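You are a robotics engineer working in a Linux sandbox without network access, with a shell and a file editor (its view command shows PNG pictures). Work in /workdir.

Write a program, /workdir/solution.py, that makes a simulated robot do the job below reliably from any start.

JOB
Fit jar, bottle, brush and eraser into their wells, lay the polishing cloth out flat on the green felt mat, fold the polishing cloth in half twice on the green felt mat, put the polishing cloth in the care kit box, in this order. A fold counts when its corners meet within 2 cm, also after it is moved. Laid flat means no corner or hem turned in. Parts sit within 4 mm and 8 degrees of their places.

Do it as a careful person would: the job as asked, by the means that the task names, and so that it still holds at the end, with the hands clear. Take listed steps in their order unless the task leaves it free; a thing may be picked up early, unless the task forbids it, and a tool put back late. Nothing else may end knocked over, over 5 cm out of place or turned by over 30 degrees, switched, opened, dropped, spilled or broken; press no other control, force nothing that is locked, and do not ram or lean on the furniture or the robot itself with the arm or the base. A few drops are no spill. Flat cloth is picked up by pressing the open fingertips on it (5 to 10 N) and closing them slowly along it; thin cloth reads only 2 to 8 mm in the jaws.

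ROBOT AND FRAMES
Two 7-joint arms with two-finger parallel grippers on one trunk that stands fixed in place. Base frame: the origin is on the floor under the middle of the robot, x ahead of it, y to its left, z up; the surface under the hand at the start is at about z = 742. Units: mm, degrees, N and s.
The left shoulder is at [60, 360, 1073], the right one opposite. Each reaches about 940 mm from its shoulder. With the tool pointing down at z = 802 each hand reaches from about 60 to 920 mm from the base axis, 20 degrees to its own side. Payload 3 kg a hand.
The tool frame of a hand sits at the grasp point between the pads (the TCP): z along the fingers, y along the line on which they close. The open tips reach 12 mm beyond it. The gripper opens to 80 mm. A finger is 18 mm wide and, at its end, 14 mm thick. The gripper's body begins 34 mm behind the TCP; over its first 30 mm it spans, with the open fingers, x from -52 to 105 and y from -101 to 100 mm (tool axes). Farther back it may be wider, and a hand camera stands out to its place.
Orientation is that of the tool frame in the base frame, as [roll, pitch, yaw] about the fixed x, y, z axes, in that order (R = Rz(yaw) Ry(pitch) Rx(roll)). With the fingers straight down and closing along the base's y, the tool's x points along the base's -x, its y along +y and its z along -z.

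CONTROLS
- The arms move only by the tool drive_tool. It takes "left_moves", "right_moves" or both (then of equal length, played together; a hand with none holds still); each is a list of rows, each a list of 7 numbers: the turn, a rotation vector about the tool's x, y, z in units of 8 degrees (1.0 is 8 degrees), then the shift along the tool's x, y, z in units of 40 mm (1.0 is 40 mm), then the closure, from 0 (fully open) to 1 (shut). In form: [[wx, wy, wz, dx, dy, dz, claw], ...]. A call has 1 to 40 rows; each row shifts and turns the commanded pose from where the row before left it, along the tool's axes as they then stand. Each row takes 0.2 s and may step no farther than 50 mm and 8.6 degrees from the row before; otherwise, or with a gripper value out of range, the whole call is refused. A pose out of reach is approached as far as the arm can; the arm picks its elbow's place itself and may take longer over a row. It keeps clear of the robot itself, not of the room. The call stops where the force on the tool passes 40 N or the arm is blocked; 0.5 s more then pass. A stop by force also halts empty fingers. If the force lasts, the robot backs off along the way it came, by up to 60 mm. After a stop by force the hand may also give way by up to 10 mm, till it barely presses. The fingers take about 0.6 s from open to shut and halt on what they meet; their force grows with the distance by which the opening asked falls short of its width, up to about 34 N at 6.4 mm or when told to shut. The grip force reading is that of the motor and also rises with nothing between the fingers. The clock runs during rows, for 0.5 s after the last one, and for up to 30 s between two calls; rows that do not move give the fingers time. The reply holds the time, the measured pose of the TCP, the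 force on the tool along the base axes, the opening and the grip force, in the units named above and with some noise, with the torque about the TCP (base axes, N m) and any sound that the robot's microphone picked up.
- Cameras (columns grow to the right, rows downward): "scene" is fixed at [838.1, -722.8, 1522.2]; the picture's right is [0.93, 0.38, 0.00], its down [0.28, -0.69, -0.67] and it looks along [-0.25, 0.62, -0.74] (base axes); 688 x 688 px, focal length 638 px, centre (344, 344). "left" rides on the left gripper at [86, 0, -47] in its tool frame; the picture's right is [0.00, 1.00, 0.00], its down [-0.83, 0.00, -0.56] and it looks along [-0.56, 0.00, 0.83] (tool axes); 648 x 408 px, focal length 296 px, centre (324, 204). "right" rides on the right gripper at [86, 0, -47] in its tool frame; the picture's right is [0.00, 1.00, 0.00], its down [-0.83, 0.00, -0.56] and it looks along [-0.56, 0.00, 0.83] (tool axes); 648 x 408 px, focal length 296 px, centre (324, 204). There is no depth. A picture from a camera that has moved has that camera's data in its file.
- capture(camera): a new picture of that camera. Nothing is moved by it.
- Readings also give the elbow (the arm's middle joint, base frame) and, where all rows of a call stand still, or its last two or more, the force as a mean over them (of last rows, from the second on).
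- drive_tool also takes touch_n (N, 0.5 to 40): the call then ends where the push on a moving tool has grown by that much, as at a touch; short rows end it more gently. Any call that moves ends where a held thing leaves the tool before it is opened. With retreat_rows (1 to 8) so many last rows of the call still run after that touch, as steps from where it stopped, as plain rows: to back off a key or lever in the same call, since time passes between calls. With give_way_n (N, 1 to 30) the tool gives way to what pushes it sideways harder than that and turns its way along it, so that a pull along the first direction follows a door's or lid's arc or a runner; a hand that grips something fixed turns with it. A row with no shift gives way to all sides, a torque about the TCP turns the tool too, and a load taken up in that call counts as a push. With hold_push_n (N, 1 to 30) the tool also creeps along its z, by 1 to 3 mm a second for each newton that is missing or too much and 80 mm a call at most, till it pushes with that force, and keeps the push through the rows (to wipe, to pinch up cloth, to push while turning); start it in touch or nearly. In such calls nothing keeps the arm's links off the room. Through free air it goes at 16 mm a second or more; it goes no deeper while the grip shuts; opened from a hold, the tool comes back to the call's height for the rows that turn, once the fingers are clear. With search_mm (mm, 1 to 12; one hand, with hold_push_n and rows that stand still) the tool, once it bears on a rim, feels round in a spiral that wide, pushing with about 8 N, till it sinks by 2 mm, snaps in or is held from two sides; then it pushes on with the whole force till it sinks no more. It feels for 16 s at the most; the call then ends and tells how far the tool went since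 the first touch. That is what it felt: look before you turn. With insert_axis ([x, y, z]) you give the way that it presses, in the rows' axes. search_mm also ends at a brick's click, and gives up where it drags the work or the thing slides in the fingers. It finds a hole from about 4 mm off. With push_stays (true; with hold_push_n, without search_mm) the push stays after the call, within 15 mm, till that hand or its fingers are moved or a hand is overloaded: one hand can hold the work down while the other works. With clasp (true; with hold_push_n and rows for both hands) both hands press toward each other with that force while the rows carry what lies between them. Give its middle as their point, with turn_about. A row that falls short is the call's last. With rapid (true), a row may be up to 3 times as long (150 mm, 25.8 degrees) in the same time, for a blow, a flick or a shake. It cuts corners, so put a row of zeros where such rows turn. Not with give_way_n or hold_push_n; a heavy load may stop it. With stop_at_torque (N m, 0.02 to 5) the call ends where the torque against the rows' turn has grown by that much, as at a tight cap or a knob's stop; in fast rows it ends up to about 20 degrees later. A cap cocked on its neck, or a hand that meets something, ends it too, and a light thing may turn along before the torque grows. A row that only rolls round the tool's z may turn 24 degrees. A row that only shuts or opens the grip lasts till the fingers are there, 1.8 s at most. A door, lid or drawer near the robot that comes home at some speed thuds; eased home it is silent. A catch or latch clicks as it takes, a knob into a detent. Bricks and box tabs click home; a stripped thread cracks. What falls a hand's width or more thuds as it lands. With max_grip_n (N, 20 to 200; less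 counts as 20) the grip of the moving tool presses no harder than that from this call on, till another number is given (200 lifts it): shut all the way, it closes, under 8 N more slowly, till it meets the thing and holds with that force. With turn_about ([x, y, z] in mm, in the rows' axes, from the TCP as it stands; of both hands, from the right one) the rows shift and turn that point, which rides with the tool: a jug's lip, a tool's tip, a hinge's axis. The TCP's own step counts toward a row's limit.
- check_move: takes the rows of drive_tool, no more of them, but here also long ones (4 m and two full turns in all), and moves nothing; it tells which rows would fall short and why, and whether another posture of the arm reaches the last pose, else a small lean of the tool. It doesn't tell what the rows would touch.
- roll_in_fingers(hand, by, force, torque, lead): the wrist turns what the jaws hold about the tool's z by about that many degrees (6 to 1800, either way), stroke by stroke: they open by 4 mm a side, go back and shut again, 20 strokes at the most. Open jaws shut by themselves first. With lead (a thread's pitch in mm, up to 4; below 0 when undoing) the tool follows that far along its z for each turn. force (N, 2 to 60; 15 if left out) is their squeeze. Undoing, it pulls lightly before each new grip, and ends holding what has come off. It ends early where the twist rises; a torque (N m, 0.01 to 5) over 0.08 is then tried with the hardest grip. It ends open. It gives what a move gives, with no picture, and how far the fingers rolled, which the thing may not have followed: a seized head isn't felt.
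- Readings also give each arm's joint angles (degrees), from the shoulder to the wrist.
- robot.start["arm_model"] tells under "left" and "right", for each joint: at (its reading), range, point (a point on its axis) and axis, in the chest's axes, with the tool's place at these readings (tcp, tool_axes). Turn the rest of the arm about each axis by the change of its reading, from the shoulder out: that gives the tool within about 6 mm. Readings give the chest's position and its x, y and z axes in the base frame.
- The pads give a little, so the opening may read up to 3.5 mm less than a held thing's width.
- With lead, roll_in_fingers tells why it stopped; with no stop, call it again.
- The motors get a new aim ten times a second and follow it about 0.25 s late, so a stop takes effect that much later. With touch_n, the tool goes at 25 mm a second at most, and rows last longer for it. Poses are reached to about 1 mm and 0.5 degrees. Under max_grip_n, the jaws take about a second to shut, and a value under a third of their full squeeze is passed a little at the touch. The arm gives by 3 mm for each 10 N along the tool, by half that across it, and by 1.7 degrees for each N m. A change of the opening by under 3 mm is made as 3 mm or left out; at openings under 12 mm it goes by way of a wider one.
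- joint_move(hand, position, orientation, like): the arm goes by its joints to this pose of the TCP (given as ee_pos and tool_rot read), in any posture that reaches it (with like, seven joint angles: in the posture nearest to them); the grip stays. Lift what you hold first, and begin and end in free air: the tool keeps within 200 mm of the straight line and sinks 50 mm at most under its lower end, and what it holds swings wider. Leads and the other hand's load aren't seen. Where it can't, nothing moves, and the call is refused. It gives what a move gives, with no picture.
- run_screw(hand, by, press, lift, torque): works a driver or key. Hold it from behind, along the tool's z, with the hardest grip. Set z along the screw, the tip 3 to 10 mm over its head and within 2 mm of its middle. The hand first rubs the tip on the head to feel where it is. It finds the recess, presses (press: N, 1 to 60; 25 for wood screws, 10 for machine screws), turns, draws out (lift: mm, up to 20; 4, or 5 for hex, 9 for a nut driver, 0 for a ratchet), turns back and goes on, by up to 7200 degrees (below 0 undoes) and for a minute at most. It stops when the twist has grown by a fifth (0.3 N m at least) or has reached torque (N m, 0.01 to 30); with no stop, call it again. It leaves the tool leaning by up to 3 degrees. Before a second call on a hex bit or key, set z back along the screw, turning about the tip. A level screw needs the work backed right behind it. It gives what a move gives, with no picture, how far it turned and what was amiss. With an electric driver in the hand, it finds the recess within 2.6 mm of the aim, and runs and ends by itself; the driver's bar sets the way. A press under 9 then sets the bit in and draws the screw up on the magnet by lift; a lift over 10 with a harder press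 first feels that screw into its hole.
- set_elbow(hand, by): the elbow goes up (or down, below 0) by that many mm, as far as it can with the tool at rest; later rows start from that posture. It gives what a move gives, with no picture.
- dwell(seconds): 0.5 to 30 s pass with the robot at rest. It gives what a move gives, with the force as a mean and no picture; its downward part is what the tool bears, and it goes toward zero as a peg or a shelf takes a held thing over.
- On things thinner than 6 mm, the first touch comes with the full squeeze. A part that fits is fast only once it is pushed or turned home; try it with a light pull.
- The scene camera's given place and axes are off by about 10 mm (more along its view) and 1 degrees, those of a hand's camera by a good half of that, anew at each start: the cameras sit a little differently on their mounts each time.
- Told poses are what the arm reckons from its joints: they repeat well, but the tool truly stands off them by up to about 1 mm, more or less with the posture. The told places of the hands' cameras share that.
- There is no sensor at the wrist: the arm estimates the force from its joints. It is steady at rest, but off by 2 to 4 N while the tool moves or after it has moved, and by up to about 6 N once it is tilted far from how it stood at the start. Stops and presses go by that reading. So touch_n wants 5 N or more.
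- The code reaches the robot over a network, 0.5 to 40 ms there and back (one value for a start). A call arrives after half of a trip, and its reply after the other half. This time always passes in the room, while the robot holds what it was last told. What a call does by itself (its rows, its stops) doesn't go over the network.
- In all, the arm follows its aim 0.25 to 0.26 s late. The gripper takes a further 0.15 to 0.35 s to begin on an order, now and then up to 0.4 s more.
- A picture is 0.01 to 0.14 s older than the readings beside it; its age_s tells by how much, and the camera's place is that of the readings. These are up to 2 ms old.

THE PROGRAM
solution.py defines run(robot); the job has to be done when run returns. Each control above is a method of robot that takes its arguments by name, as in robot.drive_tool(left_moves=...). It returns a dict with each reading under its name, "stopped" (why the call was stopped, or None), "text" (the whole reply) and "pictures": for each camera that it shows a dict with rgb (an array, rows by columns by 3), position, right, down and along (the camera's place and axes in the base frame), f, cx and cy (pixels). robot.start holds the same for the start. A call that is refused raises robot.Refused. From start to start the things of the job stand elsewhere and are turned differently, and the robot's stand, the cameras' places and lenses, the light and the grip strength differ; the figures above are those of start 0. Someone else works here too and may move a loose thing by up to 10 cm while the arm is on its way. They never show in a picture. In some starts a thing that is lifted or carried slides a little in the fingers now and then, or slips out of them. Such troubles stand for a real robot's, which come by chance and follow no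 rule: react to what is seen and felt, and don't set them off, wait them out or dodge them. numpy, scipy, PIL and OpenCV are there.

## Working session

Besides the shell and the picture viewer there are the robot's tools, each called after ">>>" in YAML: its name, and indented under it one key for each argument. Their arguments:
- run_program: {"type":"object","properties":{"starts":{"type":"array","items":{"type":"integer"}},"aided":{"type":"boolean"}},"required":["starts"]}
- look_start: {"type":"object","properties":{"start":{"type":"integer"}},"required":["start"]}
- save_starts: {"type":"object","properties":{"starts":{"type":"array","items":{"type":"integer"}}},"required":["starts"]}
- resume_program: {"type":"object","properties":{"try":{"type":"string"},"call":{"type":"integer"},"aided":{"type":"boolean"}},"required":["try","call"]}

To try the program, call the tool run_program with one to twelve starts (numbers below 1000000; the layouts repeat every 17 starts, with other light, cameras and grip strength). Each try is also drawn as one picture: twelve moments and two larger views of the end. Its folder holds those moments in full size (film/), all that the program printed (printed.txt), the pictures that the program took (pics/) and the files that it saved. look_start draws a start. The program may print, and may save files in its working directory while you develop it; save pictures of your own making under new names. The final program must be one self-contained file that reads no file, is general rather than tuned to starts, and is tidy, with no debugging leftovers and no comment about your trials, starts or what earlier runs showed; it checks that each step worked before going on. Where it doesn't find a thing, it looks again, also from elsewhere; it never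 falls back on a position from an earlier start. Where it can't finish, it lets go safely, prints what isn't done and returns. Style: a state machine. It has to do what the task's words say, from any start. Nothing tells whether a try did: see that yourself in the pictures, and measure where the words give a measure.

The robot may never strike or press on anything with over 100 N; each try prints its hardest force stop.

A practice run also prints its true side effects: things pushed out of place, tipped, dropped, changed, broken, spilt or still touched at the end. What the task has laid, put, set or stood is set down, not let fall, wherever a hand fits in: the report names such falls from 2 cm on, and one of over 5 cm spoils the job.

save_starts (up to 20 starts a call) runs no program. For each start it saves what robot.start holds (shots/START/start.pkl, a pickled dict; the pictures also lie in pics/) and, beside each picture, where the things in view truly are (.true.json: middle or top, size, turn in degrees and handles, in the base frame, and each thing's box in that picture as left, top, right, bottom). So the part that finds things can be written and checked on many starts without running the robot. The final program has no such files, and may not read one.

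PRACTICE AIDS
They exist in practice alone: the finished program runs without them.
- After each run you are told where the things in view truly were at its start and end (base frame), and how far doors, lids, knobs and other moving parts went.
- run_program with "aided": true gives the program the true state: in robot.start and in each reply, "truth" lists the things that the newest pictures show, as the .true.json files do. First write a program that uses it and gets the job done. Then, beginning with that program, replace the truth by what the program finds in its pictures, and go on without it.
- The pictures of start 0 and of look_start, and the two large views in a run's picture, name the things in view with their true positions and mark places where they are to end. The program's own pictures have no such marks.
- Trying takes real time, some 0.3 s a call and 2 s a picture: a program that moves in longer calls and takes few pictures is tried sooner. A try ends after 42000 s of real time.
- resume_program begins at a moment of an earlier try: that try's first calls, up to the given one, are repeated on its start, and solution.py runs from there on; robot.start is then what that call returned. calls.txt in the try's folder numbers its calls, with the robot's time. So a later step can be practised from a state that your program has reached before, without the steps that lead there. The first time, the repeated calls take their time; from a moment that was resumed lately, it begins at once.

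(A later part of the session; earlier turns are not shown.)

```bash
cd /workdir; cat m_plan.py m_main.py devjob.py
```

```text
# ---------------------------------------------------------------------------
# Room for the hand
# ---------------------------------------------------------------------------


def lattice(xs, ys, zs):
    return np.stack(np.meshgrid(xs, ys, zs), -1).reshape(-1, 3).astype(float)


HAND_BODY = np.vstack([lattice((-22, 0, 22), np.linspace(-101, 101, 17), (-34, -55, -80)),
                       lattice((-52, -37), np.linspace(-20, 20, 4), (-34, -70)),
                       lattice(np.linspace(40, 105, 6), np.linspace(-22, 22, 5), (-34,)),
                       lattice((-50, 0, 50), (-50, 0, 50), (-110, -160, -210))])


def finger_points(gap):
    half = np.vstack([lattice((-9, 0, 9), (gap / 2, gap / 2 + 14), (TIP_LENGTH, 0)),
                      lattice((-11, 11), (gap / 2 + 20,), (-14,)), lattice((-13, 13), (gap / 2 + 32,), (-30,))])
    return np.vstack([half, half * (1, -1, 1)])


@dataclass
class Obstacle:
    """An upright prism with a rounded rectangle for its footprint."""
    place: Frame
    half: tuple
    radius: float
    top: float

    @staticmethod
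    def of_part(part, place):
        if part.round and place.tilt < UPRIGHT:
            return Obstacle(place, (0, 0), part.size[0] / 2, place.origin[2] + part.size[2])
        halves = place.axes * part.size / 2
        longest = halves[:, np.argmax(np.linalg.norm(halves[:2], axis=0))]
        middle = Frame.upright(*place(part.middle), bearing(longest))
        extent = np.abs(middle.axes.T @ halves).sum(axis=1)
        return Obstacle(middle, extent[:2], 0, middle.origin[2] + extent[2])

    def beside(self, points):
        local = np.abs(self.place.inverse()(points)[..., :2]) - self.half
        return np.linalg.norm(np.maximum(local, 0), axis=-1) - self.radius

    def distance(self, points):
        return np.maximum(self.beside(points), points[..., 2] - self.top)


def box_obstacles(box):
    length, width = BOX_SIZE
    walls = [((side * length / 2, 0), (0, width / 2)) for side in (-1, 1)]
    walls += [((0, side * width / 2), (length / 2, 0)) for side in (-1, 1)]
    return [Obstacle(box @ Frame.upright(*middle, 0, 0), half, 3, BOX_TOP) for middle, half in walls] + [
        Obstacle(box @ Frame.upright(101, 0, 0, 0), (40, width / 2), 0, INSERT_TOP),
        Obstacle(box, (length / 2, width / 2), 0, TRAY_FLOOR)]


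def clearance(points, obstacles):
    return min(obstacle.distance(points).min() for obstacle in obstacles)


def hand_clearance(pose, gap, obstacles):
    points = Frame.of_tool(pose)(np.vstack([HAND_BODY, finger_points(gap)]))
    return min(clearance(points, obstacles), points[:, 2].min() - MAT_Z)


def open_gap(part, grip):
    return min(FULL_OPENING, part.span(grip) + 22)


def corners(part):
    length, width, height = part.size
    return lattice((-length / 2, length / 2), (-width / 2, width / 2), (0, height))


def standing_grips(part, place):
    """Ways to hold a standing part: each the part's place and the tool's frame on it."""
    for turn, shift, pitch in product(range(0, 360, 15 if part.round else 180), part.grip_shifts, part.pitches):
        grip = Frame.of_tool(vec(shift, 0, part.grip_height, part.grip_turn, pitch, 0))
        yield place @ Frame.upright(0, 0, 0, turn), grip


def fallen_grips(part, place):
    """Slanting holds across a level width of a fallen part, from which the wrist can stand it up."""
    for spin, turn in product((0, 180), (0,) if part.round else (0, 90)):
        side = place @ Frame.upright(0, 0, 0, spin)
        if abs((side.axes @ turned(turn))[2, 1]) > 0.5:
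            continue
        for shift, drop, pitch in product((-8, 0, 8), (2, 10, 22), range(-65, 66, 10)):
            grip = Frame.of_tool(vec(*heading(turn) * shift, part.size[2] - drop, turn, pitch, 0))
            if (side @ grip).axes[2, 2] < -0.6 and grip.inverse()(corners(part))[:, 2].min() > -31:
                yield side, grip


def reachable_pose(hand, tool):
    """The tool frame as a pose whose yaw lies in the middle of the hand's range."""
    return tool.as_pose(bearing(tool.origin - SHOULDERS[hand]) + sum(YAW_RANGE[hand]) / 2)


def ease(hand, pose, gap, obstacles, room):
    """How comfortable a pose is; below zero where it can't be taken."""
    return min(reach_margin(hand, pose) / 30, (hand_clearance(pose, gap, obstacles) - room) / (2 * room), 1.0)


def best_release(hand, part, grip, goal, obstacles, from_yaw, may_lean=False):
    """The easiest pose that stands a part, held by grip, on goal; it may lean where it rights itself."""
    lean = 0.5 * math.degrees(math.atan2(min(part.size[:2]), part.size[2]))
    choices = []
    for turn, tilt in product(range(0, 360, 15 if part.round else 180), (0, lean, -lean) if may_lean else (0,)):
        place = (goal @ Frame.upright(0, 0, 0, turn)).nudged(vec(0, 0, 0, *tilt * grip.axes[:, 1]))
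        place.origin[2] += goal.origin[2] - place(corners(part))[:, 2].min()
        pose = reachable_pose(hand, place @ grip)
        comfort = ease(hand, pose, part.span(grip) + 6, obstacles, 1.5)
        choices.append((comfort - abs(pose[3] - from_yaw) / 2000 - abs(tilt) / 100, pose))
    return max(choices, key=lambda choice: choice[0])


def best_transfer(hand, part, place, goal, obstacles):
    """The grasp pose and the grip that make both taking and setting down easiest, or None."""
    fallen = place.tilt > UPRIGHT
    choices = []
    for side, grip in (fallen_grips if fallen else standing_grips)(part, place):
        grasp = reachable_pose(hand, side @ grip)
        taking = ease(hand, grasp, open_gap(part, grip), obstacles, 1.5 if fallen else 4.0)
        if taking > 0:
            outward = bearing(grasp[:2] - SHOULDERS[hand][:2])
            shallow = np.linalg.norm(grip.origin - part.middle) / 40 * fallen
            choices.append((taking - shallow - abs(grasp[4]) / 200 - abs(grasp[3] - outward) / 2000, grasp, side, grip))
    best = None
    for taking, grasp, side, grip in sorted(choices, key=lambda choice: -choice[0])[:40]:
        setting, _ = best_release(hand, part, grip, goal, obstacles, grasp[3], fallen)
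        if setting > -0.1 and (best is None or taking + setting > best[0]):
            best = (taking + setting, grasp, side, grip)
    return best and best[1:]


STEEP = (-20, -10, 0, 10, 20)
SLANTING = (15, 5, -5, -20)


def look_pose(hand, target, height, yaw, pitches=STEEP):
    """A pose at that height from which the hand's camera sees target above the fingers."""
    for pitch in pitches:
        axes = tool_axes(vec(0, 0, 0, yaw, pitch, 0))
        lens, ray = axes @ (86, 0, -47), axes @ (-0.44, 0, 0.9)
        position = vec(*target, MAT_Z) - ray * (MAT_Z - height - lens[2]) / ray[2] - lens
        pose = vec(*position, yaw, pitch, 0)
        if reach_margin(hand, pose) > 8:
            break
    return pose


def low_route(hand, start, end, cargo, obstacles, headroom=15.0):
    """Poses from over start to over end that keep a load (points in the tool frame) as low as things allow."""
    body = np.vstack([HAND_BODY, finger_points(50), cargo])
    middle = (start + end) / 2
    best = None
    for detour in [(0, 0), *product((-180, -120, -60, 60, 120), (-120, 0, 120))]:
        via = middle + vec(*detour, 0, 0, 0, 0)
        legs = [np.linspace(a, b, 2 + int(np.linalg.norm((b - a) * (1, 1, 0, 4, 4, 4)) / 22))[:-1]
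                for a, b in ((start, via), (via, end))]
        poses = np.vstack([*legs, end])
        margins = [reach_margin(hand, pose) for pose in poses]
        if best and min(margins) < min(0, margins[0], margins[-1]) - 3:
            continue
        points = np.array([Frame.of_tool(pose)(body) for pose in poses])
        lifts = MAT_Z - points[..., 2].min(axis=1)
        for obstacle in obstacles:
            lifts = np.maximum(lifts, np.where(obstacle.beside(points) < 20, obstacle.top - points[..., 2], -np.inf).max(axis=1))
        apart = np.abs(np.subtract.outer(*[np.arange(len(poses))] * 2))
        poses[:, 2] = (poses[:, 2] + lifts + headroom - 22 * np.maximum(apart - 1, 0)).max(axis=1)
        cost = np.sum(poses[:, 2] - start[2] + 10)
        if best is None or cost < best[0]:
            best = cost, poses
    return best[1]
class Job(PartStates):
    """Runs the states one after another, each a limited number of times."""

    VISITS = 14

    def study_cloth(self):
        return None

    def run(self, state):
        visits = Counter()
        try:
            while state:
                visits[state.__name__, self.part] += 1
                if visits[state.__name__, self.part] > self.VISITS and state != self.choose_part:
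                    raise GiveUp(f"{state.__name__} does not succeed")
                state = state()
        except (GiveUp, self.robot.Refused) as reason:
            print("Stopped:", reason)
        self.arms.travel(PARK, dict.fromkeys(HANDS, FULL_OPENING))


def run(robot):
    job = Job(robot)
    job.run(job.survey)
import pickle,time,glob,os,traceback,io
np.set_printoptions(precision=1,suppress=True,linewidth=200)
class Spy:
    def __init__(s,robot):
        s.r=robot; s.start=robot.start; s.Refused=robot.Refused; s.log=[]; s.n=0; s.truth=robot.start.get('truth'); s.last=robot.start; s.tag=''
        s.f=open('trace.txt','w'); s.pic=open('log.pks','wb'); s.k=0; s.known={}
    def say(s,*a): print(*a,file=s.f,flush=True)
    def __getattr__(s,name):
        def f(**k):
            t=time.time(); r=getattr(s.r,name)(**k); s.n+=1
            if 'clock' in r:
                s.last=r
                hs=[h for h in HANDS if h+'_moves' in k or k.get('hand')==h]
                line='#%d t=%.1f real %.0f n=%d %s %s'%(s.n,r['clock'],time.time()-t,len(k.get('left_moves') or k.get('right_moves') or []),{a:b for a,b in k.items() if 'moves' not in a} or '',r['stopped'] or '')
                for h in hs: line+=' | %s %s %s F%s o%.1f g%.0f'%(h[0],r[h+'_ee_pos'],r[h+'_tool_rot'],r[h+'_force'],r[h+'_opening'],r[h+'_grip_force'])
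                extra=[l for l in r['text'].split('\n') if not l.startswith(('left','right','clock','chest','stopped')) or ' hand' in l[:12]]
                s.say(line,*extra)
            if name=='capture':
                d={**s.last,**r}; c=k['camera']; p=dict(d['pictures'][c]); p['rgb']=cv2.imencode('.png',p['rgb'],[cv2.IMWRITE_PNG_COMPRESSION,1])[1]; d['pictures']={c:p}
                pickle.dump((s.tag,c,d),s.pic); s.pic.flush(); s.say('#%d pic %d %s %s'%(s.n,s.k,c,s.tag)); s.k+=1
                for t in r.get('truth',[]):
                    n=t['name']; v=np.array(t.get('own_corners') or t.get('centre') or t.get('top')).round().astype(int).tolist()
                    v=(v,t.get('turn'),t.get('lies_open'),t.get('top_z'))
                    if s.known.get(n)!=v:
                        s.known[n]=v; s.say('     truth',n,*[x for x in v if x is not None])
            return r
        return f
class Pick(pickle.Pickler):
    def persistent_id(s,o):
        if isinstance(o,Spy): return 'spy'
        if isinstance(o,Part): return 'part:'+o.name
        if isinstance(o,type) and o.__name__ in globals() and globals()[o.__name__] is o: return 'class:'+o.__name__
def unpick(f,spy):
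    u=pickle.Unpickler(f)
    u.persistent_load=lambda i: spy if i=='spy' else next(p for p in PARTS if p.name==i[5:]) if i[:5]=='part:' else globals()[i[6:]]
    return u.load()
def note(*a): SPY.say('   >',*a)
def run(robot):
    global SPY
    SPY=spy=Spy(robot); job=Job(spy); name='survey'
    if RESUME:
        best=None
        for f in glob.glob('/workdir/runs/%s*/snap_*.pkl'%RESUME[0]):
            if abs(float(f.split('snap_')[1].split('_')[0])-robot.start['clock'])<0.06 and (best is None or f>best): 
                d=unpick(open(f,'rb'),spy)
                if np.allclose(d[1]['arms'].reading['right_ee_pos']+d[1]['arms'].reading['left_ee_pos'],robot.start['right_ee_pos']+robot.start['left_ee_pos'],atol=1): best=f; name,state=d
        job.__dict__.update(state); name=RESUME[1] if len(RESUME)>1 else name
    k=[0]
    def wrapped(n,fn):
        def w():
            spy.tag=n; k[0]+=1
            with open('snap_%.1f_%03d_%s.pkl'%(job.arms.reading['clock'],k[0],n),'wb') as f: Pick(f).dump((n,{a:b for a,b in job.__dict__.items() if type(b).__name__!="function"}))
            spy.say('== %s %s (after call %d)'%(n,job.part.name if job.part else '',spy.n)); print(n,end=' ')
            if n in STOP.split(','): return None
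            t=time.process_time(); nxt=fn(); spy.say('   cpu %.1f'%(time.process_time()-t)); return nxt
        w.__name__=n; return w
    import inspect,re
    src=open('/workdir/solution.py').read()
    for n in set(re.findall(r'self\.(\w+)(?= if | else |$|,|\))',src,re.M))|{name}:
        fn=getattr(type(job),n,None)
        if inspect.isfunction(fn) and len(inspect.signature(fn).parameters)==1: setattr(job,n,wrapped(n,getattr(job,n)))
    job.survey_=getattr(job,name)
    try: job.run(job.survey_)
    except Exception: traceback.print_exc(); spy.say(traceback.format_exc())
```

```bash
cd /workdir; cat m_vision.py
```

```text
# ---------------------------------------------------------------------------
# Pictures
# ---------------------------------------------------------------------------

ORANGE, YELLOW, GREEN, PALE, DARK, FELT, GLARE = (1 << bit for bit in range(7))


class Camera:
    """What has been learnt about a hand camera: its white, and how it sits on its mount."""

    def __init__(self):
        self.white = None
        self.mount = Frame.upright(0, 0, 0, 0)

    def balance(self, views):
        """Takes the pale table for white; its tint comes from what is not overexposed."""
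        pixels = np.vstack([view.rgb[::3, ::3].reshape(-1, 3) for view in views]).astype(float)
        pale = pixels[pixels.min(axis=1) > 0.75 * pixels.max(axis=1)]
        level = np.percentile(pale.mean(axis=1), 85)
        pale = pale[pale.max(axis=1) < 250]
        tint = np.median(pale[pale.sum(axis=1) >= np.percentile(pale.sum(axis=1), 90)], axis=0)
        self.white = tint / tint.mean() * (level if level < 250 else 290)


class View:
    """One picture of a hand camera, with the tool's frame and opening at that moment."""

    def __init__(self, camera, picture, tool, opening):
        self.camera, self.tool = camera, tool
        self.screens = list(tool(finger_points(opening)).reshape(2, -1, 3))
        self.rgb = picture["rgb"]
        self.told = Frame(picture["position"], np.array([picture[k] for k in ("right", "down", "along")]).T)
        self.focal, self.centre = picture["f"], vec(picture["cx"] - 0.5, picture["cy"] - 0.5)

    @property
    def frame(self):
        return self.told @ self.camera.mount

    def project(self, points, frame=None):
        local = (frame or self.frame).inverse()(points)
        return local[..., :2] / np.maximum(local[..., 2:], 1.0) * self.focal + self.centre

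    def ground(self, pixels, z):
        """Where the rays through pixels meet the level z."""
        rays = np.insert((pixels - self.centre) / self.focal, 2, 1.0, axis=-1) @ self.frame.axes.T
        return self.frame.origin + rays * (z - self.frame.origin[2]) / np.minimum(rays[..., 2:], -0.05)

    @cached_property
    def colours(self):
        return cv2.GaussianBlur((self.rgb / self.camera.white).astype(np.float32), (0, 0), 0.7)

    @cached_property
    def classes(self):
        hue, saturation, value = cv2.split(cv2.cvtColor(cv2.GaussianBlur(self.colours, (0, 0), 1.0), cv2.COLOR_RGB2HSV))
        strong = (saturation > 0.27) & (value > 0.1)
        return (ORANGE * (strong & (hue < 36)) + YELLOW * (strong & (hue > 35) & (hue < 75))
                + GREEN * (strong & (hue > 146) & (hue < 175)) + PALE * ((saturation < 0.15) & (value > 0.5))
                + GLARE * ((value > 1.2) | (self.rgb.max(axis=2) > 250)) + DARK * (value < 0.3)
                + FELT * ((hue > 75) & (hue < 175) & (value < 0.72) & (saturation > 0.03)))

    def behind(self, *screens):
        """The same picture, less what further convex bodies (given by their points) hide."""
        view = copy(self)
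        view.screens = self.screens + list(screens)
        return view

    @property
    def clear(self):
        """The part of the picture that the fingers and other screens leave free."""
        mask = np.ones(self.rgb.shape[:2], np.uint8)
        for screen in self.screens:
            if self.frame.inverse()(screen)[:, 2].min() > 5:
                cv2.fillConvexPoly(mask, cv2.convexHull(self.project(screen).astype(np.int32)), 0)
        return cv2.erode(mask, np.ones((9, 9)), borderValue=0) > 0

    def lookup(self, image, pixels):
        column = np.clip(pixels[..., 0] + 0.5, 0, image.shape[1] - 1).astype(int)
        row = np.clip(pixels[..., 1] + 0.5, 0, image.shape[0] - 1).astype(int)
        return image[row, column]


# ---------------------------------------------------------------------------
# Finding things by their colours
# ---------------------------------------------------------------------------


@dataclass
class Probes:
    """Points in a thing's frame that should (or, around it, should not) show some colour classes."""
    points: np.ndarray
    classes: np.ndarray
    inside: np.ndarray
    normals: np.ndarray = None

    @staticmethod
    def flat(*groups):
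        return Probes(np.vstack([points for points, _, _ in groups]),
                      np.concatenate([[classes] * len(points) for points, classes, _ in groups]),
                      np.concatenate([[inside] * len(points) for points, _, inside in groups]))

    def agreement(self, views, origins, axes):
        """How well the pictures agree, from 0 to 1, with the thing standing at each of origins."""
        hits, seen, facing = np.zeros((3, 2, len(origins)))
        points = origins[:, None] + self.points @ axes.T
        for view in views:
            weights = np.ones(points.shape[:2])
            if self.normals is not None:
                frontal = np.sum(unit(view.frame.origin - points) * (self.normals @ axes.T), axis=-1)
                weights = np.where(self.inside, np.maximum(frontal - 0.15, 0), np.abs(frontal) < 0.3)
            pixels = view.project(points)
            shown = weights * view.lookup(view.clear, pixels)
            right = shown * ((view.lookup(view.classes, pixels) & self.classes > 0) == self.inside)
            for k, group in enumerate((self.inside, ~self.inside)):
                hits[k] += right[:, group].sum(axis=1)
                seen[k] += shown[:, group].sum(axis=1)
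                facing[k] += weights[:, group].sum(axis=1) / len(views)
        return np.prod(hits / (np.maximum(seen, 0.6 * facing) + 1e-9), axis=0)

    def search(self, views, spots, attitudes, pivot=(0, 0, 0)):
        """The best agreement and its frame among attitudes, with the thing's point pivot on one of spots."""
        best = (0.0, None)
        for axes, first in product(attitudes, range(0, len(spots), 2000)):
            origins = spots[first:first + 2000] - axes @ pivot
            scores = self.agreement(views, origins, axes)
            if scores.max() > best[0]:
                best = (scores.max(), Frame(origins[scores.argmax()], axes))
        return best


def around(centre, reach, step):
    steps = np.arange(-reach, reach + 1e-6, step)
    return lattice(centre[0] + steps, centre[1] + steps, (centre[2],))


def rectangle(centre, size, z, spacing, margin=0.0):
    """Points along a rectangle's sides, counter-clockwise, and their tangents."""
    corners = np.array([(1, -1), (1, 1), (-1, 1), (-1, -1), (1, -1)]) * np.array(size) / 2 + centre
    points, tangents = [], []
    for start, end in zip(corners, corners[1:]):
        length = np.linalg.norm(end - start)
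        for along in np.linspace(margin + spacing / 4, length - margin - spacing / 4, max(2, round(length / spacing))):
            points.append((*(start + unit(end - start) * along), z))
            tangents.append((*unit(end - start), 0))
    return np.array(points), np.array(tangents)


def circle(centre, radius, z, count):
    angles = np.arange(count) * 2 * np.pi / count
    spokes = np.c_[np.cos(angles), np.sin(angles), 0 * angles]
    return vec(*centre, z) + radius * spokes, np.cross(UP, spokes)


def find_mat(views):
    probes = Probes.flat((rectangle((0, 0), np.subtract(MAT_SIZE, 30), 0, 40)[0], FELT, True),
                         (rectangle((0, 0), np.add(MAT_SIZE, 30), 0, 40)[0], FELT, False))
    return probes.search(views, around((720, 0, MAT_Z), 300, 10), [turned(yaw) for yaw in (0, -4, 4, -8, 8)])


def find_box(views, mat):
    floor = lattice(np.linspace(-125, 50, 6), np.linspace(-85, 85, 6), (TRAY_FLOOR - MAT_Z,))
    insert = rectangle((101, 0), (66, 190), INSERT_TOP - MAT_Z, 25)[0]
    walls = rectangle((0, 0), np.add(BOX_SIZE, 2), BOX_TOP - MAT_Z - 4, 12)[0]
    probes = Probes.flat((np.vstack([floor, insert]), PALE, True), (walls, PALE, False))
    score, box = probes.search(views, mat(around((0, -280, 0), 200, 8)), [turned(yaw) for yaw in range(-30, 31, 6)])
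    if box is None:
        return score, box
    return probes.search(views, around(box.origin, 9, 1.5), [turned(box.yaw + yaw) for yaw in range(-4, 5)])


# ---------------------------------------------------------------------------
# Measuring things by their edges
# ---------------------------------------------------------------------------


@dataclass
class Model:
    """A thing to fit. outline(view, place) gives edge points and tangents in the thing's frame."""
    place: Frame
    outline: object
    freedom: tuple
    darker_inside: bool = False
    support: float = 0.0


def mat_outline(view, place):
    return rectangle((0, 0), MAT_SIZE, 0, 14, margin=6)


def box_outline(seated):
    """The rims of the empty wells, and the lines where the dark walls meet the tray's pale floor."""
    level = INSERT_TOP - MAT_Z
    rims = [circle(part.well, (part.size[0] + WELL_PLAY) / 2, level, 36) if part.round else
            rectangle(part.well, np.add(part.size[1::-1], WELL_PLAY), level, 4, margin=2)
            for part in PARTS if part not in seated]
    walls, tangents = rectangle((0, 0), BOX_INSIDE, 0, 14, margin=20)
    walls, tangents = walls[walls[:, 0] < 35], tangents[walls[:, 0] < 35]

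    def outline(view, place):
        from_inside = np.sum((place.inverse()(view.frame.origin) - walls) * np.cross(UP, tangents), axis=1) > 0
        lines = walls + np.where(from_inside, TRAY_FLOOR - MAT_Z, BOX_TOP - MAT_Z)[:, None] * UP, -tangents
        return tuple(np.vstack(column) for column in zip(lines, *rims))
    return outline


def find_edges(view, model, reach):
    """Searches across a model's outline. Returns the model's points, the pixels found and their normals."""
    points, tangents = model.outline(view, model.place)
    pixels = view.project(model.place(points))
    forward = view.project(model.place(points + tangents)) - pixels
    shown = view.lookup(view.clear, pixels)
    points, pixels, forward = points[shown], pixels[shown], forward[shown]
    if not len(points):
        return points, pixels, pixels, 0
    scale = view.focal / np.linalg.norm(model.place(points) - view.frame.origin, axis=1)
    forward = unit(forward)
    outward = forward[:, ::-1] * (-1, 1)
    widest = max(3.0, reach * scale.max())
    offsets = np.arange(-widest - 2, widest + 2.01, 0.25)
    across = (pixels[:, None] + offsets[:, None] * outward[:, None]).astype(np.float32)
    profile = sum(cv2.remap(view.colours, across + (shift * forward[:, None]).astype(np.float32), None,
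                            cv2.INTER_LINEAR, borderMode=cv2.BORDER_REPLICATE) for shift in (-2, -1, 0, 1, 2)) / 5
    slope = 4 * ndimage.gaussian_filter1d(profile, 2.5, axis=1, order=1)
    grey = slope.mean(axis=2)
    tint = np.linalg.norm(slope - grey[..., None], axis=2)
    strength = grey if model.darker_inside else np.hypot(grey, 3 * tint)
    limit = np.maximum(3.0, reach * scale)[:, None]
    peaks = (strength >= ndimage.maximum_filter1d(strength, 3, axis=1)) & (np.abs(offsets) < limit)
    best = np.argmax(strength * peaks * (1 - 0.6 * (offsets / limit) ** 2), axis=1)
    good = (strength * peaks)[np.arange(len(best)), best] > 0.015
    found = pixels + offsets[best][:, None] * outward
    return points[good], found[good], outward[good], len(points)


def fit(models, views, reaches, cameras=()):
    """Moves models, and the mounts of cameras, till their outlines lie on the edges in views."""
    anchors = [model.place for model in models] + [Frame.upright(0, 0, 0, 0)] * len(cameras)
    freedom = np.array([model.freedom for model in models] + [(6, 6, 6, 0.7, 0.7, 0.7)] * len(cameras), float)
    free = freedom > 0

    def apply(values):
        changes = np.zeros(freedom.shape)
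        changes[free] = values * freedom[free]
        frames = [anchor.nudged(change) for anchor, change in zip(anchors, changes)]
        for model, frame in zip(models, frames):
            model.place = frame
        for camera, frame in zip(cameras, frames[len(models):]):
            camera.mount = frame

    def misses(model, view, points, pixels, normals, count):
        return np.sum((view.project(model.place(points)) - pixels) * normals, axis=1)

    def residuals(values):
        apply(values)
        return np.concatenate([misses(*sighting) for sighting in sightings] + [0.3 * values])

    values = np.zeros(free.sum())
    for reach in reaches:
        sightings = [(model, view, *find_edges(view, model, reach)) for model in models for view in views]
        values = least_squares(residuals, values, loss="cauchy", f_scale=max(0.5, reach / 3), max_nfev=15).x
        apply(values)
    for model in models:
        own = [sighting for sighting in sightings if sighting[0] is model]
        model.support = sum(np.sum(np.abs(misses(*s)) < 1.2) for s in own) / max(20, sum(s[-1] for s in own))


# ---------------------------------------------------------------------------
# The looks of the parts
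# ---------------------------------------------------------------------------


@dataclass(frozen=True)
class Band:
    """A slice of a part in one colour: a prism with rounded corners and rounded lower and upper edges."""
    low: float
    high: float
    length: float
    width: float
    corner: float
    roundings: tuple
    colour: int

    def ring(self, z, inset=0.0, count=48):
        angles = (np.arange(count) + 0.5) * 2 * np.pi / count
        spokes = np.c_[np.cos(angles), np.sin(angles), 0 * angles]
        core = vec(self.length / 2 - self.corner, self.width / 2 - self.corner, 0)
        return np.sign(spokes) * core + spokes * (self.corner - inset) + z * UP

    @cached_property
    def vertices(self):
        under, over = self.roundings
        arc = [(1 - math.sin(angle), 1 - math.cos(angle)) for angle in np.radians((0, 30, 60, 90))]
        return np.vstack([self.ring(self.low + under * rise, under * inset) for rise, inset in arc]
                         + [self.ring(self.high - over * rise, over * inset) for rise, inset in arc])

    def side(self, z, inset=0.0):
        """Evenly spread points round the side, and their normals."""
        points, tangents = resample(self.ring(z, inset), 8.0)
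        return points, np.cross(tangents, UP)


LOOKS = {
    JAR: (Band(0, 29.6, 50.4, 50.4, 25.2, (2.2, 0), ORANGE), Band(29.6, 43, 50, 50, 25, (0, 1.4), YELLOW)),
    BOTTLE: (Band(0, 17.2, 34, 34, 17, (3.2, 0), PALE), Band(17.2, 60.3, 34.4, 34.4, 17.2, (0, 0), GREEN),
             Band(60.3, 74.4, 34.2, 34.2, 17.1, (0, 9), PALE), Band(74.4, 92, 24.4, 24.4, 12.2, (0, 1.1), GREEN)),
    BRUSH: (Band(0, 20.5, 68, 24, 2, (0, 0), DARK), Band(20.5, 36, 72.2, 28, 4.6, (0.8, 4), ORANGE)),
    ERASER: (Band(0, 32, 50.3, 18.5, 2.3, (2.3, 2.3), YELLOW),),
}


def resample(loop, spacing):
    """Evenly spaced points and tangents along a closed polygon."""
    loop = np.vstack([loop, loop[:1]])
    legs = np.diff(loop, axis=0)
    run = np.concatenate([[0], np.cumsum(np.linalg.norm(legs, axis=1))])
    stations = np.arange(spacing / 2, run[-1], spacing)
    leg = np.searchsorted(run, stations) - 1
    return loop[leg] + unit(legs[leg]) * (stations - run[leg])[:, None], unit(legs[leg])


def part_outline(part, sunk=-1.0):
    """The outlines of a part's bands, less what nearer bands hide and what is sunk in a well."""
    def outline(view, place):
        bands, hulls, edges = LOOKS[part], [], []
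        eye = place.inverse()(view.frame.origin)[2]
        for band in bands:
            pixels = view.project(place(band.vertices)).astype(np.float32)
            order = cv2.convexHull(pixels, returnPoints=False)[:, 0]
            hulls.append(pixels[order])
            edges.append(resample(band.vertices[order], 2.0))
        for k, (points, tangents) in enumerate(edges):
            nearer = hulls[k + 1:] * bool(eye > bands[k].high) + hulls[:k] * bool(eye < bands[k].low)
            bare = [all(cv2.pointPolygonTest(hull, pixel.tolist(), True) < -1 for hull in nearer)
                    for pixel in view.project(place(points))]
            bare &= points[:, 2] > sunk
            edges[k] = points[bare], tangents[bare]
        return tuple(np.vstack(column) for column in zip(*edges))
    return outline


@cache
def part_probes(part):
    bands, groups = LOOKS[part], []
    top = bands[-1]
    for band in bands:
        for z in np.linspace(band.low, band.high, 2 + math.ceil((band.high - band.low) / 12))[1:-1]:
            groups.append((*band.side(z), band.colour, True))
            groups.append((*band.side(z, -5), top.colour, False))
    for inset in (3, top.width / 3):
        face = top.side(top.high, inset)[0]
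        groups.append((face, np.tile(UP, (len(face), 1)), top.colour | GLARE * (part is JAR), True))
        face = bands[0].side(0, inset)[0]
        groups.append((face, np.tile(-UP, (len(face), 1)), bands[0].colour, True))
    for z, rise, band in ((top.high + 3.5, 1, top), (-3.5, -1, bands[0])):
        rim, normals = band.side(z, -3.5)
        groups += [(rim, unit(normals + slope * rise * UP), top.colour, False) for slope in (0.4, 1, 2.5)]
    probes = Probes.flat(*[(points, colour, inside) for points, _, colour, inside in groups])
    probes.normals = np.vstack([normals for _, normals, _, _ in groups])
    return probes


def find_part(part, views, spots):
    """Looks for a part standing on one of spots. Returns how well the pictures agree, and its place."""
    colour = LOOKS[part][-1].colour
    tops = [view.project(spots + (part.size[2] - 2) * UP) for view in views]
    likely = np.any([view.lookup(view.clear & (view.classes & colour > 0), top) for view, top in zip(views, tops)], axis=0)
    yaws = (0,) if part.round else range(0, 180, 15)
    score, place = part_probes(part).search(views, spots[likely], [turned(yaw) for yaw in yaws])
    if place is None:
        return score, place
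    yaws = (0,) if part.round else (-8, -4, 0, 4, 8)
    return part_probes(part).search(views, around(place.origin, 4, 1), [turned(place.yaw + yaw) for yaw in yaws])


def fit_part(part, views, place, shift, turn):
    """Fits a part by its edges; shift and turn give its freedom along and about its own axes."""
    model = Model(place, part_outline(part), (*shift, *(turn * vec(1, 1, not part.round))))
    fit([model], views, (5, 3, 1.5))
    return model


def find_any_way(part, views, spots):
    """Looks for a part standing, lying or leaning over one of spots. Returns its merit and its place."""
    probes = part_probes(part)
    colours = sum({band.colour for band in LOOKS[part]} - {PALE, DARK})
    votes = sum(view.lookup(view.classes & colours > 0, view.project(spots + 22 * UP)).astype(int) for view in views)
    spots = spots[votes >= min(2, len(views))]
    best = (0.0, None)
    for pitch, roll in [(pitch, 0) for pitch in (0, 30, 60, 90, 120, 180)] + [(0, 30), (0, 60), (0, 90)] * (not part.round):
        leaning = (pitch + roll) % 90 > 0
        height = np.abs(turned(0, pitch, roll)[2]) @ part.size / 2
        attitudes = [turned(yaw, pitch, roll) for yaw in range(0, 360, 24)]
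        score, place = probes.search(views, spots + height * UP, attitudes, part.middle)
        if score < 0.15:
            continue
        for step in (4, 4, 2, 2, 1):
            nudges = np.vstack([np.zeros(3), UP, -UP] + [np.eye(3)[:2], -np.eye(3)[:2]] * leaning) * 2 * step
            steps = (0, -step, step)
            score, place = probes.search(views, place(part.middle) + lattice(steps, steps, steps if leaning else (0,)),
                                         Rotation.from_rotvec(nudges, degrees=True).as_matrix() @ place.axes, part.middle)
        plumb = np.abs(place.axes[2]).round()
        model = fit_part(part, views, place, *((vec(5, 5, 5), 8) if leaning else (5 * (1 - plumb), 8 * plumb)))
        merit = 0.7 * model.support + 0.3 * score - 0.08 * leaning - 0.03 * bool(pitch + roll)
        if merit > best[0]:
            best = merit, plainest(part, model.place)
    return best


def plainest(part, place):
    """Of the frames that give a part the same look, the one that is nearest to upright and has a level y."""
    if part is ERASER and place.tilt > 90:
        place = place @ Frame((0, 0, part.size[2]), turned(0, 0, 180))
    if place.tilt < UPRIGHT:
        return Frame.upright(*place.origin, place.yaw)
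    return place @ Frame.upright(0, 0, 0, bearing(place.axes[2]) * part.round)
```

```bash
cd /workdir; cat m_job.py
```

```text
# ---------------------------------------------------------------------------
# The job
# ---------------------------------------------------------------------------

PARK = {"left": vec(430, 420, 1000, 0, 0, 0), "right": vec(430, -440, 1000, 0, 0, 0)}
OTHER = {"left": "right", "right": "left"}
SURE = 0.55
PART_GRIP_N = 30


class GiveUp(Exception):
    """The job can't go on."""


@dataclass
class Hold:
    """A part in a hand: grip is the tool's frame in the part's, goal is where the part is going."""
    hand: str
    part: Part
    grip: Frame
    goal: Frame
    into_well: bool
    may_lean: bool = False
    release: np.ndarray = None
    first_look: Frame = None
    misses: int = 0


class Workplace:
    """The robot with what it knows about the table."""

    def __init__(self, robot):
        self.robot = robot
        self.arms = Arms(robot)
        self.cameras = {hand: Camera() for hand in HANDS}
        self.mat = self.box = None
        self.places = {}
        self.hints = {}
        self.seated = []

    def view(self, hand, picture):
        return View(self.cameras[hand], picture, Frame.of_tool(self.arms.pose(hand)), self.arms.opening(hand))

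    def look(self, hand):
        return self.view(hand, self.robot.capture(camera=hand)["pictures"][hand])

    def bring(self, hand, pose, gap=FULL_OPENING, height=TRAVEL_Z):
        """Moves one empty hand to pose, with the other one out of its way."""
        other = OTHER[hand]
        if np.linalg.norm(self.arms.aim[other][:3] - PARK[other][:3]) > 10:
            self.arms.travel({other: PARK[other]}, {other: FULL_OPENING})
        self.arms.travel({hand: pose}, {hand: gap}, height)

    def look_at(self, target, height=1000, turn=0, pitches=STEEP):
        """A picture of target by the hand nearer to it, turned so far from pointing straight at it."""
        hand = "right" if target[1] < 40 else "left"
        yaw = bearing(target[:2] - SHOULDERS[hand][:2]) / 2 + (turn if hand == "right" else -turn)
        self.bring(hand, look_pose(hand, target[:2], height, yaw, pitches))
        return self.look(hand)

    def obstacles(self, but=None):
        return box_obstacles(self.box) + [Obstacle.of_part(part, place) for part, place in self.places.items()
                                          if part != but]

    def floor(self, points):
        """The points moved down or up onto whatever level lies under them."""
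        local = self.box.inverse()(points)
        inside = np.all(np.abs(local[:, :2]) < np.array(BOX_SIZE) / 2, axis=1)
        level = np.where(local[:, 0] > TRAY_CENTRE[0] + TRAY_SIZE[0] / 2, INSERT_TOP, TRAY_FLOOR)
        return np.c_[points[:, :2], np.where(inside, level, MAT_Z)]

    def spots(self, part, points):
        """Those of the points, brought onto the floor, where no other part stands."""
        spots = self.floor(points)
        for other, place in self.places.items():
            if other != part:
                spots = spots[Obstacle.of_part(other, place).beside(spots) > 4]
        return spots

    def spot_part(self, part, views, points):
        """Looks for a part standing over one of the points and notes its place. Returns whether it was found."""
        score, place = find_part(part, views, self.spots(part, points))
        if score < 0.35:
            return False
        model = fit_part(part, views, place, (5, 5, 0), 8 * UP)
        if score > SURE or model.support > 0.7:
            self.places[part] = model.place
        return part in self.places

    def doubt(self, part):
        """Forgets a part's place, but for where to look first."""
        self.hints[part] = self.places.pop(part)(part.middle)

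    def unscreened(self, view):
        return view.behind(*[place(corners(part)) for part, place in self.places.items()])

    def check_box(self, view):
        """Fits the box anew, after a search if it is not where it was."""
        view = self.unscreened(view)
        for start in (lambda: self.box, lambda: find_box([view], self.mat)[1]):
            model = Model(start() or self.box, box_outline(self.seated), (5, 5, 0, 0, 0, 1), darker_inside=True)
            fit([model], [view], (5, 2, 1))
            if model.support > 0.8:
                self.box = model.place
                self.places.update({part: part.seat(self.box) for part in self.seated})
                return

    def check_seat(self, part, views):
        """Notes the part as seated if the pictures show it down in its well. Returns whether they do."""
        seat = part.seat(self.box)
        model = Model(seat, part_outline(part, INSERT_TOP - WELL_FLOOR), (1, 1, 6, 0, 0, 0))
        fit([model], [self.unscreened(view) for view in views], (5, 2, 1))
        if model.support > 0.65 and np.abs(model.place.origin - seat.origin).max() < 3:
            self.hints.pop(part, None)
            self.places[part] = seat
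            self.seated.append(part)
        return part in self.seated


class PartStates(Workplace):
    """The states that bring the parts into their wells. Each returns the next state."""

    hold = None

    @property
    def part(self):
        return next((part for part in PARTS if part not in self.seated), None)

    def survey(self):
        """Finds mat, box and parts, and learns from them how the hand cameras sit."""
        views = {hand: [] for hand in HANDS}

        def look_from(**targets):
            self.arms.travel({hand: look_pose(hand, *target) for hand, target in targets.items()},
                             dict.fromkeys(HANDS, FULL_OPENING))
            for hand in HANDS:
                views[hand].append(self.look(hand))

        look_from(left=((590, 200), 1030, 0), right=((590, -220), 1030, 0))
        look_from(left=((760, 200), 1030, 0), right=((760, -220), 1030, 0))
        for hand in HANDS:
            self.cameras[hand].balance(views[hand])
        score, self.mat = find_mat(views["left"] + views["right"])
        if score < SURE:
            return self.survey
        mat = Model(self.mat, mat_outline, (60, 60, 0, 0, 0, 5), darker_inside=True)
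        fit([mat], views["left"] + views["right"], (30, 15, 8))
        score, self.box = find_box(views["right"], mat.place)
        if score < SURE:
            return self.survey
        wells, far_end = self.box((90, 0, 0))[:2], mat.place((-40, 290, 0))[:2]
        look_from(left=(far_end, 960, -90), right=(wells, 900, 0))
        look_from(left=(far_end, 930, -20), right=(wells, 890, 80))
        look_from(left=(far_end, 960, 50), right=(wells, 900, 155))
        everything = views["left"] + views["right"]
        fit([mat], everything, (30, 20, 12, 6), self.cameras.values())
        box = Model(find_box(views["right"], mat.place)[1], box_outline(()), (15, 15, 0, 0, 0, 5), darker_inside=True)
        fit([mat, box], everything, (6, 4, 2, 1, 1), self.cameras.values())
        if min(mat.support, box.support) < 0.75:
            return self.survey
        self.mat, self.box = mat.place, box.place
        for part in PARTS:
            self.spot_part(part, views["left"][:3] + views["right"][:2], self.mat(part_area()))
        return self.choose_part

    def choose_part(self):
        if self.part is None:
            return self.study_cloth
        if self.hints:
            return self.inspect_part
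        return self.take_part if len(self.places) == len(PARTS) else self.search_part

    def search_part(self):
        """Looks from one place after another for a part whose place is not known."""
        part = next(part for part in PARTS if part not in self.places)
        area, best = self.mat(part_area()), (0.4, None)
        for offset, turn in (((-60, -80), 0), ((-60, 160), 0), ((-40, -300), 0), ((80, -80), 70), ((80, 160), 70),
                             ((-200, 0), 0), ((40, -300), 90), ((-60, 330), 0)):
            view = self.look_at(self.mat((*offset, 0)), 1020, turn)
            if self.spot_part(part, [view], area):
                return self.choose_part
            best = max(best, find_any_way(part, [view], self.spots(part, area[::3])), key=lambda found: found[0])
            if best[0] > 0.8:
                break
        if best[1] is None:
            raise GiveUp(f"the {part.name} was not found")
        self.hints[part] = best[1](part.middle)
        return self.inspect_part

    def inspect_part(self):
        """Looks from three sides at the place where a part should be, and finds how it stands or lies."""
        part, hint = self.hints.popitem()
        views = [self.look_at(hint, 910, turn, SLANTING) for turn in (-50, 20, 100)]
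        if np.linalg.norm(hint - self.box.origin) < 220:
            self.check_box(views[1].behind(hint + lattice(*[(-30, 30)] * 3)))
        if part is not self.part or not self.check_seat(part, views):
            merit, place = find_any_way(part, [self.unscreened(view) for view in views], self.spots(part, around(hint, 130, 6)))
            if merit > SURE:
                self.places[part] = place
        return self.choose_part

    def free_places(self, part, near):
        """Places on the mat or in the tray where a part can be stood, the roomiest and nearest first."""
        spots = self.mat(lattice(np.arange(-130, 0, 25), np.arange(-130, 150, 25), (0,)))
        spots = spots[spots[:, 1] < 40]
        room = np.min([obstacle.beside(spots) for obstacle in self.obstacles(but=part)], axis=0)
        spots = np.vstack([spots, self.box((*TRAY_CENTRE, TRAY_FLOOR - MAT_Z))])
        order = np.argsort(-np.minimum([*room, 95], 110) + np.linalg.norm(spots - near, axis=1) / 20)
        return [Frame.upright(*spots[k], self.mat.yaw + yaw) for k in order[:3] for yaw in (90 * (part is ERASER), 45, 135)]

    def plan_transfer(self, part):
        """The hand, grasp and goal for a part: its well if the right hand can do that, else a free place."""
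        place, obstacles, seat = self.places[part], self.obstacles(but=part), part.seat(self.box)
        fallen = place.tilt > UPRIGHT
        options = [("right", seat)] * (not fallen) + list(product(HANDS[::-1], self.free_places(part, place.origin)))
        for hand, goal in options:
            transfer = best_transfer(hand, part, place, goal, obstacles)
            if transfer:
                grasp, side, grip = transfer
                return Hold(hand, part, grip, goal, goal is seat, fallen), grasp, side
        raise GiveUp(f"no hand can take the {part.name}")

    def take_part(self):
        part, arms = self.part, self.arms
        hold, grasp, side = self.plan_transfer(part)
        hand = hold.hand
        self.bring(hand, at_height(grasp, TRAVEL_Z), open_gap(part, hold.grip))
        views = [self.look(hand)]
        if not self.still_there(part, views[0]):
            return self.choose_part
        arms.go(hand, at_height(grasp, max(grasp[2] + 35, Obstacle.of_part(part, side).top + 20)), step=30)
        views.append(self.look(hand))
        model = fit_part(part, views, side, *((vec(2, 2, 2), 1) if hold.may_lean else ((5, 5, 0), 5 * UP)))
        self.doubt(part)
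        if model.support < 0.55:
            return self.choose_part
        grasp = (model.place @ hold.grip).as_pose(grasp[3])
        arms.go(hand, raised(grasp, 25), step=25, rest=0)
        if arms.go(hand, grasp, step=5, touch_n=10):
            return self.choose_part
        arms.home_in(hand, grasp, tolerance=0.8, tries=3)
        arms.set_gap({hand: 0}, max_grip_n=PART_GRIP_N)
        miss = model.place.inverse()(arms.pose(hand)[:3]) - hold.grip.origin
        closing = hold.grip.axes[:, 1]
        hold.grip = Frame(hold.grip.origin + miss - closing * (miss @ closing), hold.grip.axes)
        self.hold = hold
        if not self.holding():
            return self.let_go
        hold.first_look = self.in_hand(self.look(hand), hold.grip.inverse(), [(0, 0)], 2)
        return self.carry_part

    def still_there(self, part, view):
        """Checks the loose parts in a close picture; False if the part to take or a neighbour has been moved."""
        for other, place in list(self.places.items()):
            if other in self.seated or (other != part and not view.lookup(view.clear, view.project(place(corners(other)))).all()):
                continue
            model = Model(place, part_outline(other), (3, 3, 0, 0, 0, 0))
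            fit([model], [view], (4, 2))
            if model.support < 0.6 and part_probes(other).agreement([view], place.origin[None], place.axes)[0] < 0.3:
                self.doubt(other)
        return not self.hints

    def holding(self):
        return -6 < self.arms.opening(self.hold.hand) - self.hold.part.span(self.hold.grip) < 4

    def in_hand(self, view, start, slides, slack):
        """The held part's frame in the tool's: the best fit from start on, with each of some slides (ahead, up)."""
        closing = self.hold.grip.axes[:, 1]
        freedom = (*(0.4 + slack * (1 - np.abs(closing))), *(slack * np.abs(closing)))
        models = [Model(view.tool @ start.nudged(vec(*(ahead * np.cross(closing, UP) + up * UP), 0, 0, 0)),
                        part_outline(self.hold.part), freedom) for ahead, up in slides]
        for model in models:
            fit([model], [view], (4, 2, 1))
        best = max(enumerate(models), key=lambda pair: pair[1].support - 0.01 * pair[0])[1]
        return view.tool.inverse() @ best.place

    def slid_grip(self, view):
        """The grip as it is now, judged by how the part has shifted in the picture since it was taken."""
        hold = self.hold
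        now = self.in_hand(view, hold.first_look, [(0, 0), (0, -6), (7, -4), (-7, -4), (0, -12)], 5)
        return hold.grip @ hold.first_look @ now.inverse()

    def carry_part(self):
        hold, arms = self.hold, self.arms
        start, obstacles = arms.aim[hold.hand], self.obstacles()
        _, hold.release = best_release(hold.hand, hold.part, hold.grip, hold.goal, obstacles, start[3], hold.may_lean)
        hover = raised(hold.release, 15 + (INSERT_TOP - WELL_FLOOR) * hold.into_well)
        cargo = hold.grip.inverse()(np.vstack([band.vertices[::5] for band in LOOKS[hold.part]]))
        arms.go(hold.hand, *low_route(hold.hand, start, hover, cargo, obstacles), hover, step=35)
        if not self.holding():
            return self.let_go
        return self.insert_part if hold.into_well else self.stand_part

    def insert_part(self):
        """Lowers the part into its well; where it meets the rim, it comes again a little to one side."""
        hold, arms = self.hold, self.arms
        hand, view = hold.hand, self.look(hold.hand)
        self.check_box(view.behind((view.tool @ hold.grip.inverse())(corners(hold.part))))
        seat = hold.part.seat(self.box)
        if np.linalg.norm(seat.origin - hold.goal.origin) > 5:
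            hold.goal = seat
            return self.carry_part
        seat = seat @ hold.goal.inverse() @ Frame.of_tool(hold.release) @ hold.grip.inverse()
        grip = self.slid_grip(view)
        slide = (hold.grip @ grip.inverse())(hold.part.middle) - hold.part.middle
        if hold.misses >= 9 or np.linalg.norm(slide) > 11:
            hold.goal, hold.into_well = self.free_places(hold.part, seat.origin)[0], False
            return self.carry_part
        if (np.linalg.norm(slide[:2]) < 2) != (hold.misses == 1):
            grip = Frame(hold.grip.origin - slide[2] * UP, hold.grip.axes)
        offset = heading(135 * hold.misses) * np.clip(0.3 * hold.misses + 0.5, 0, 2.2) * (hold.misses > 1)
        release = (seat @ grip).as_pose(hold.release[3]) + vec(*offset, 0, 0, 0, 0)
        depth = INSERT_TOP - WELL_FLOOR
        arms.go(hand, raised(release, depth + 5), step=8)
        arms.home_in(hand, raised(release, depth + 5), grip.inverse().origin)
        entry = arms.aim[hand]
        if not arms.go(hand, raised(entry, -10), step=2.5, rest=0, touch_n=6):
            arms.go(hand, raised(entry, -depth - 9), step=3, rest=0, touch_n=7)
        if not self.holding() or arms.pose(hand)[2] < release[2] + depth / 2:
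            return self.let_go
        hold.misses += 1
        arms.go(hand, raised(release, depth + 8), step=8)
        return self.insert_part if self.holding() else self.let_go

    def stand_part(self):
        hold = self.hold
        self.arms.go(hold.hand, raised(hold.release, -6), step=3, rest=0, touch_n=6)
        return self.let_go

    def let_go(self):
        """Opens the fingers, lifts them clear, and sees whether the part sits in its well."""
        hold, arms, self.hold = self.hold, self.arms, None
        hand, part = hold.hand, hold.part
        pose = arms.aim[hand]
        self.hints[part] = (Frame.of_tool(pose) @ hold.grip.inverse())(part.middle)
        if arms.opening(hand) > 15:
            arms.set_gap({hand: min(FULL_OPENING, arms.opening(hand) + (8 if hold.into_well else 20))})
        arms.go(hand, at_height(pose, max(pose[2], TRAVEL_Z)), step=25)
        if hold.into_well:
            view = self.look(hand)
            self.check_box(view.behind(part.seat(self.box)(corners(part))))
            self.check_seat(part, [view])
        return self.choose_part


def part_area():
    return lattice(np.arange(-300, 240, 5), np.arange(-450, 450, 5), (0,))
```

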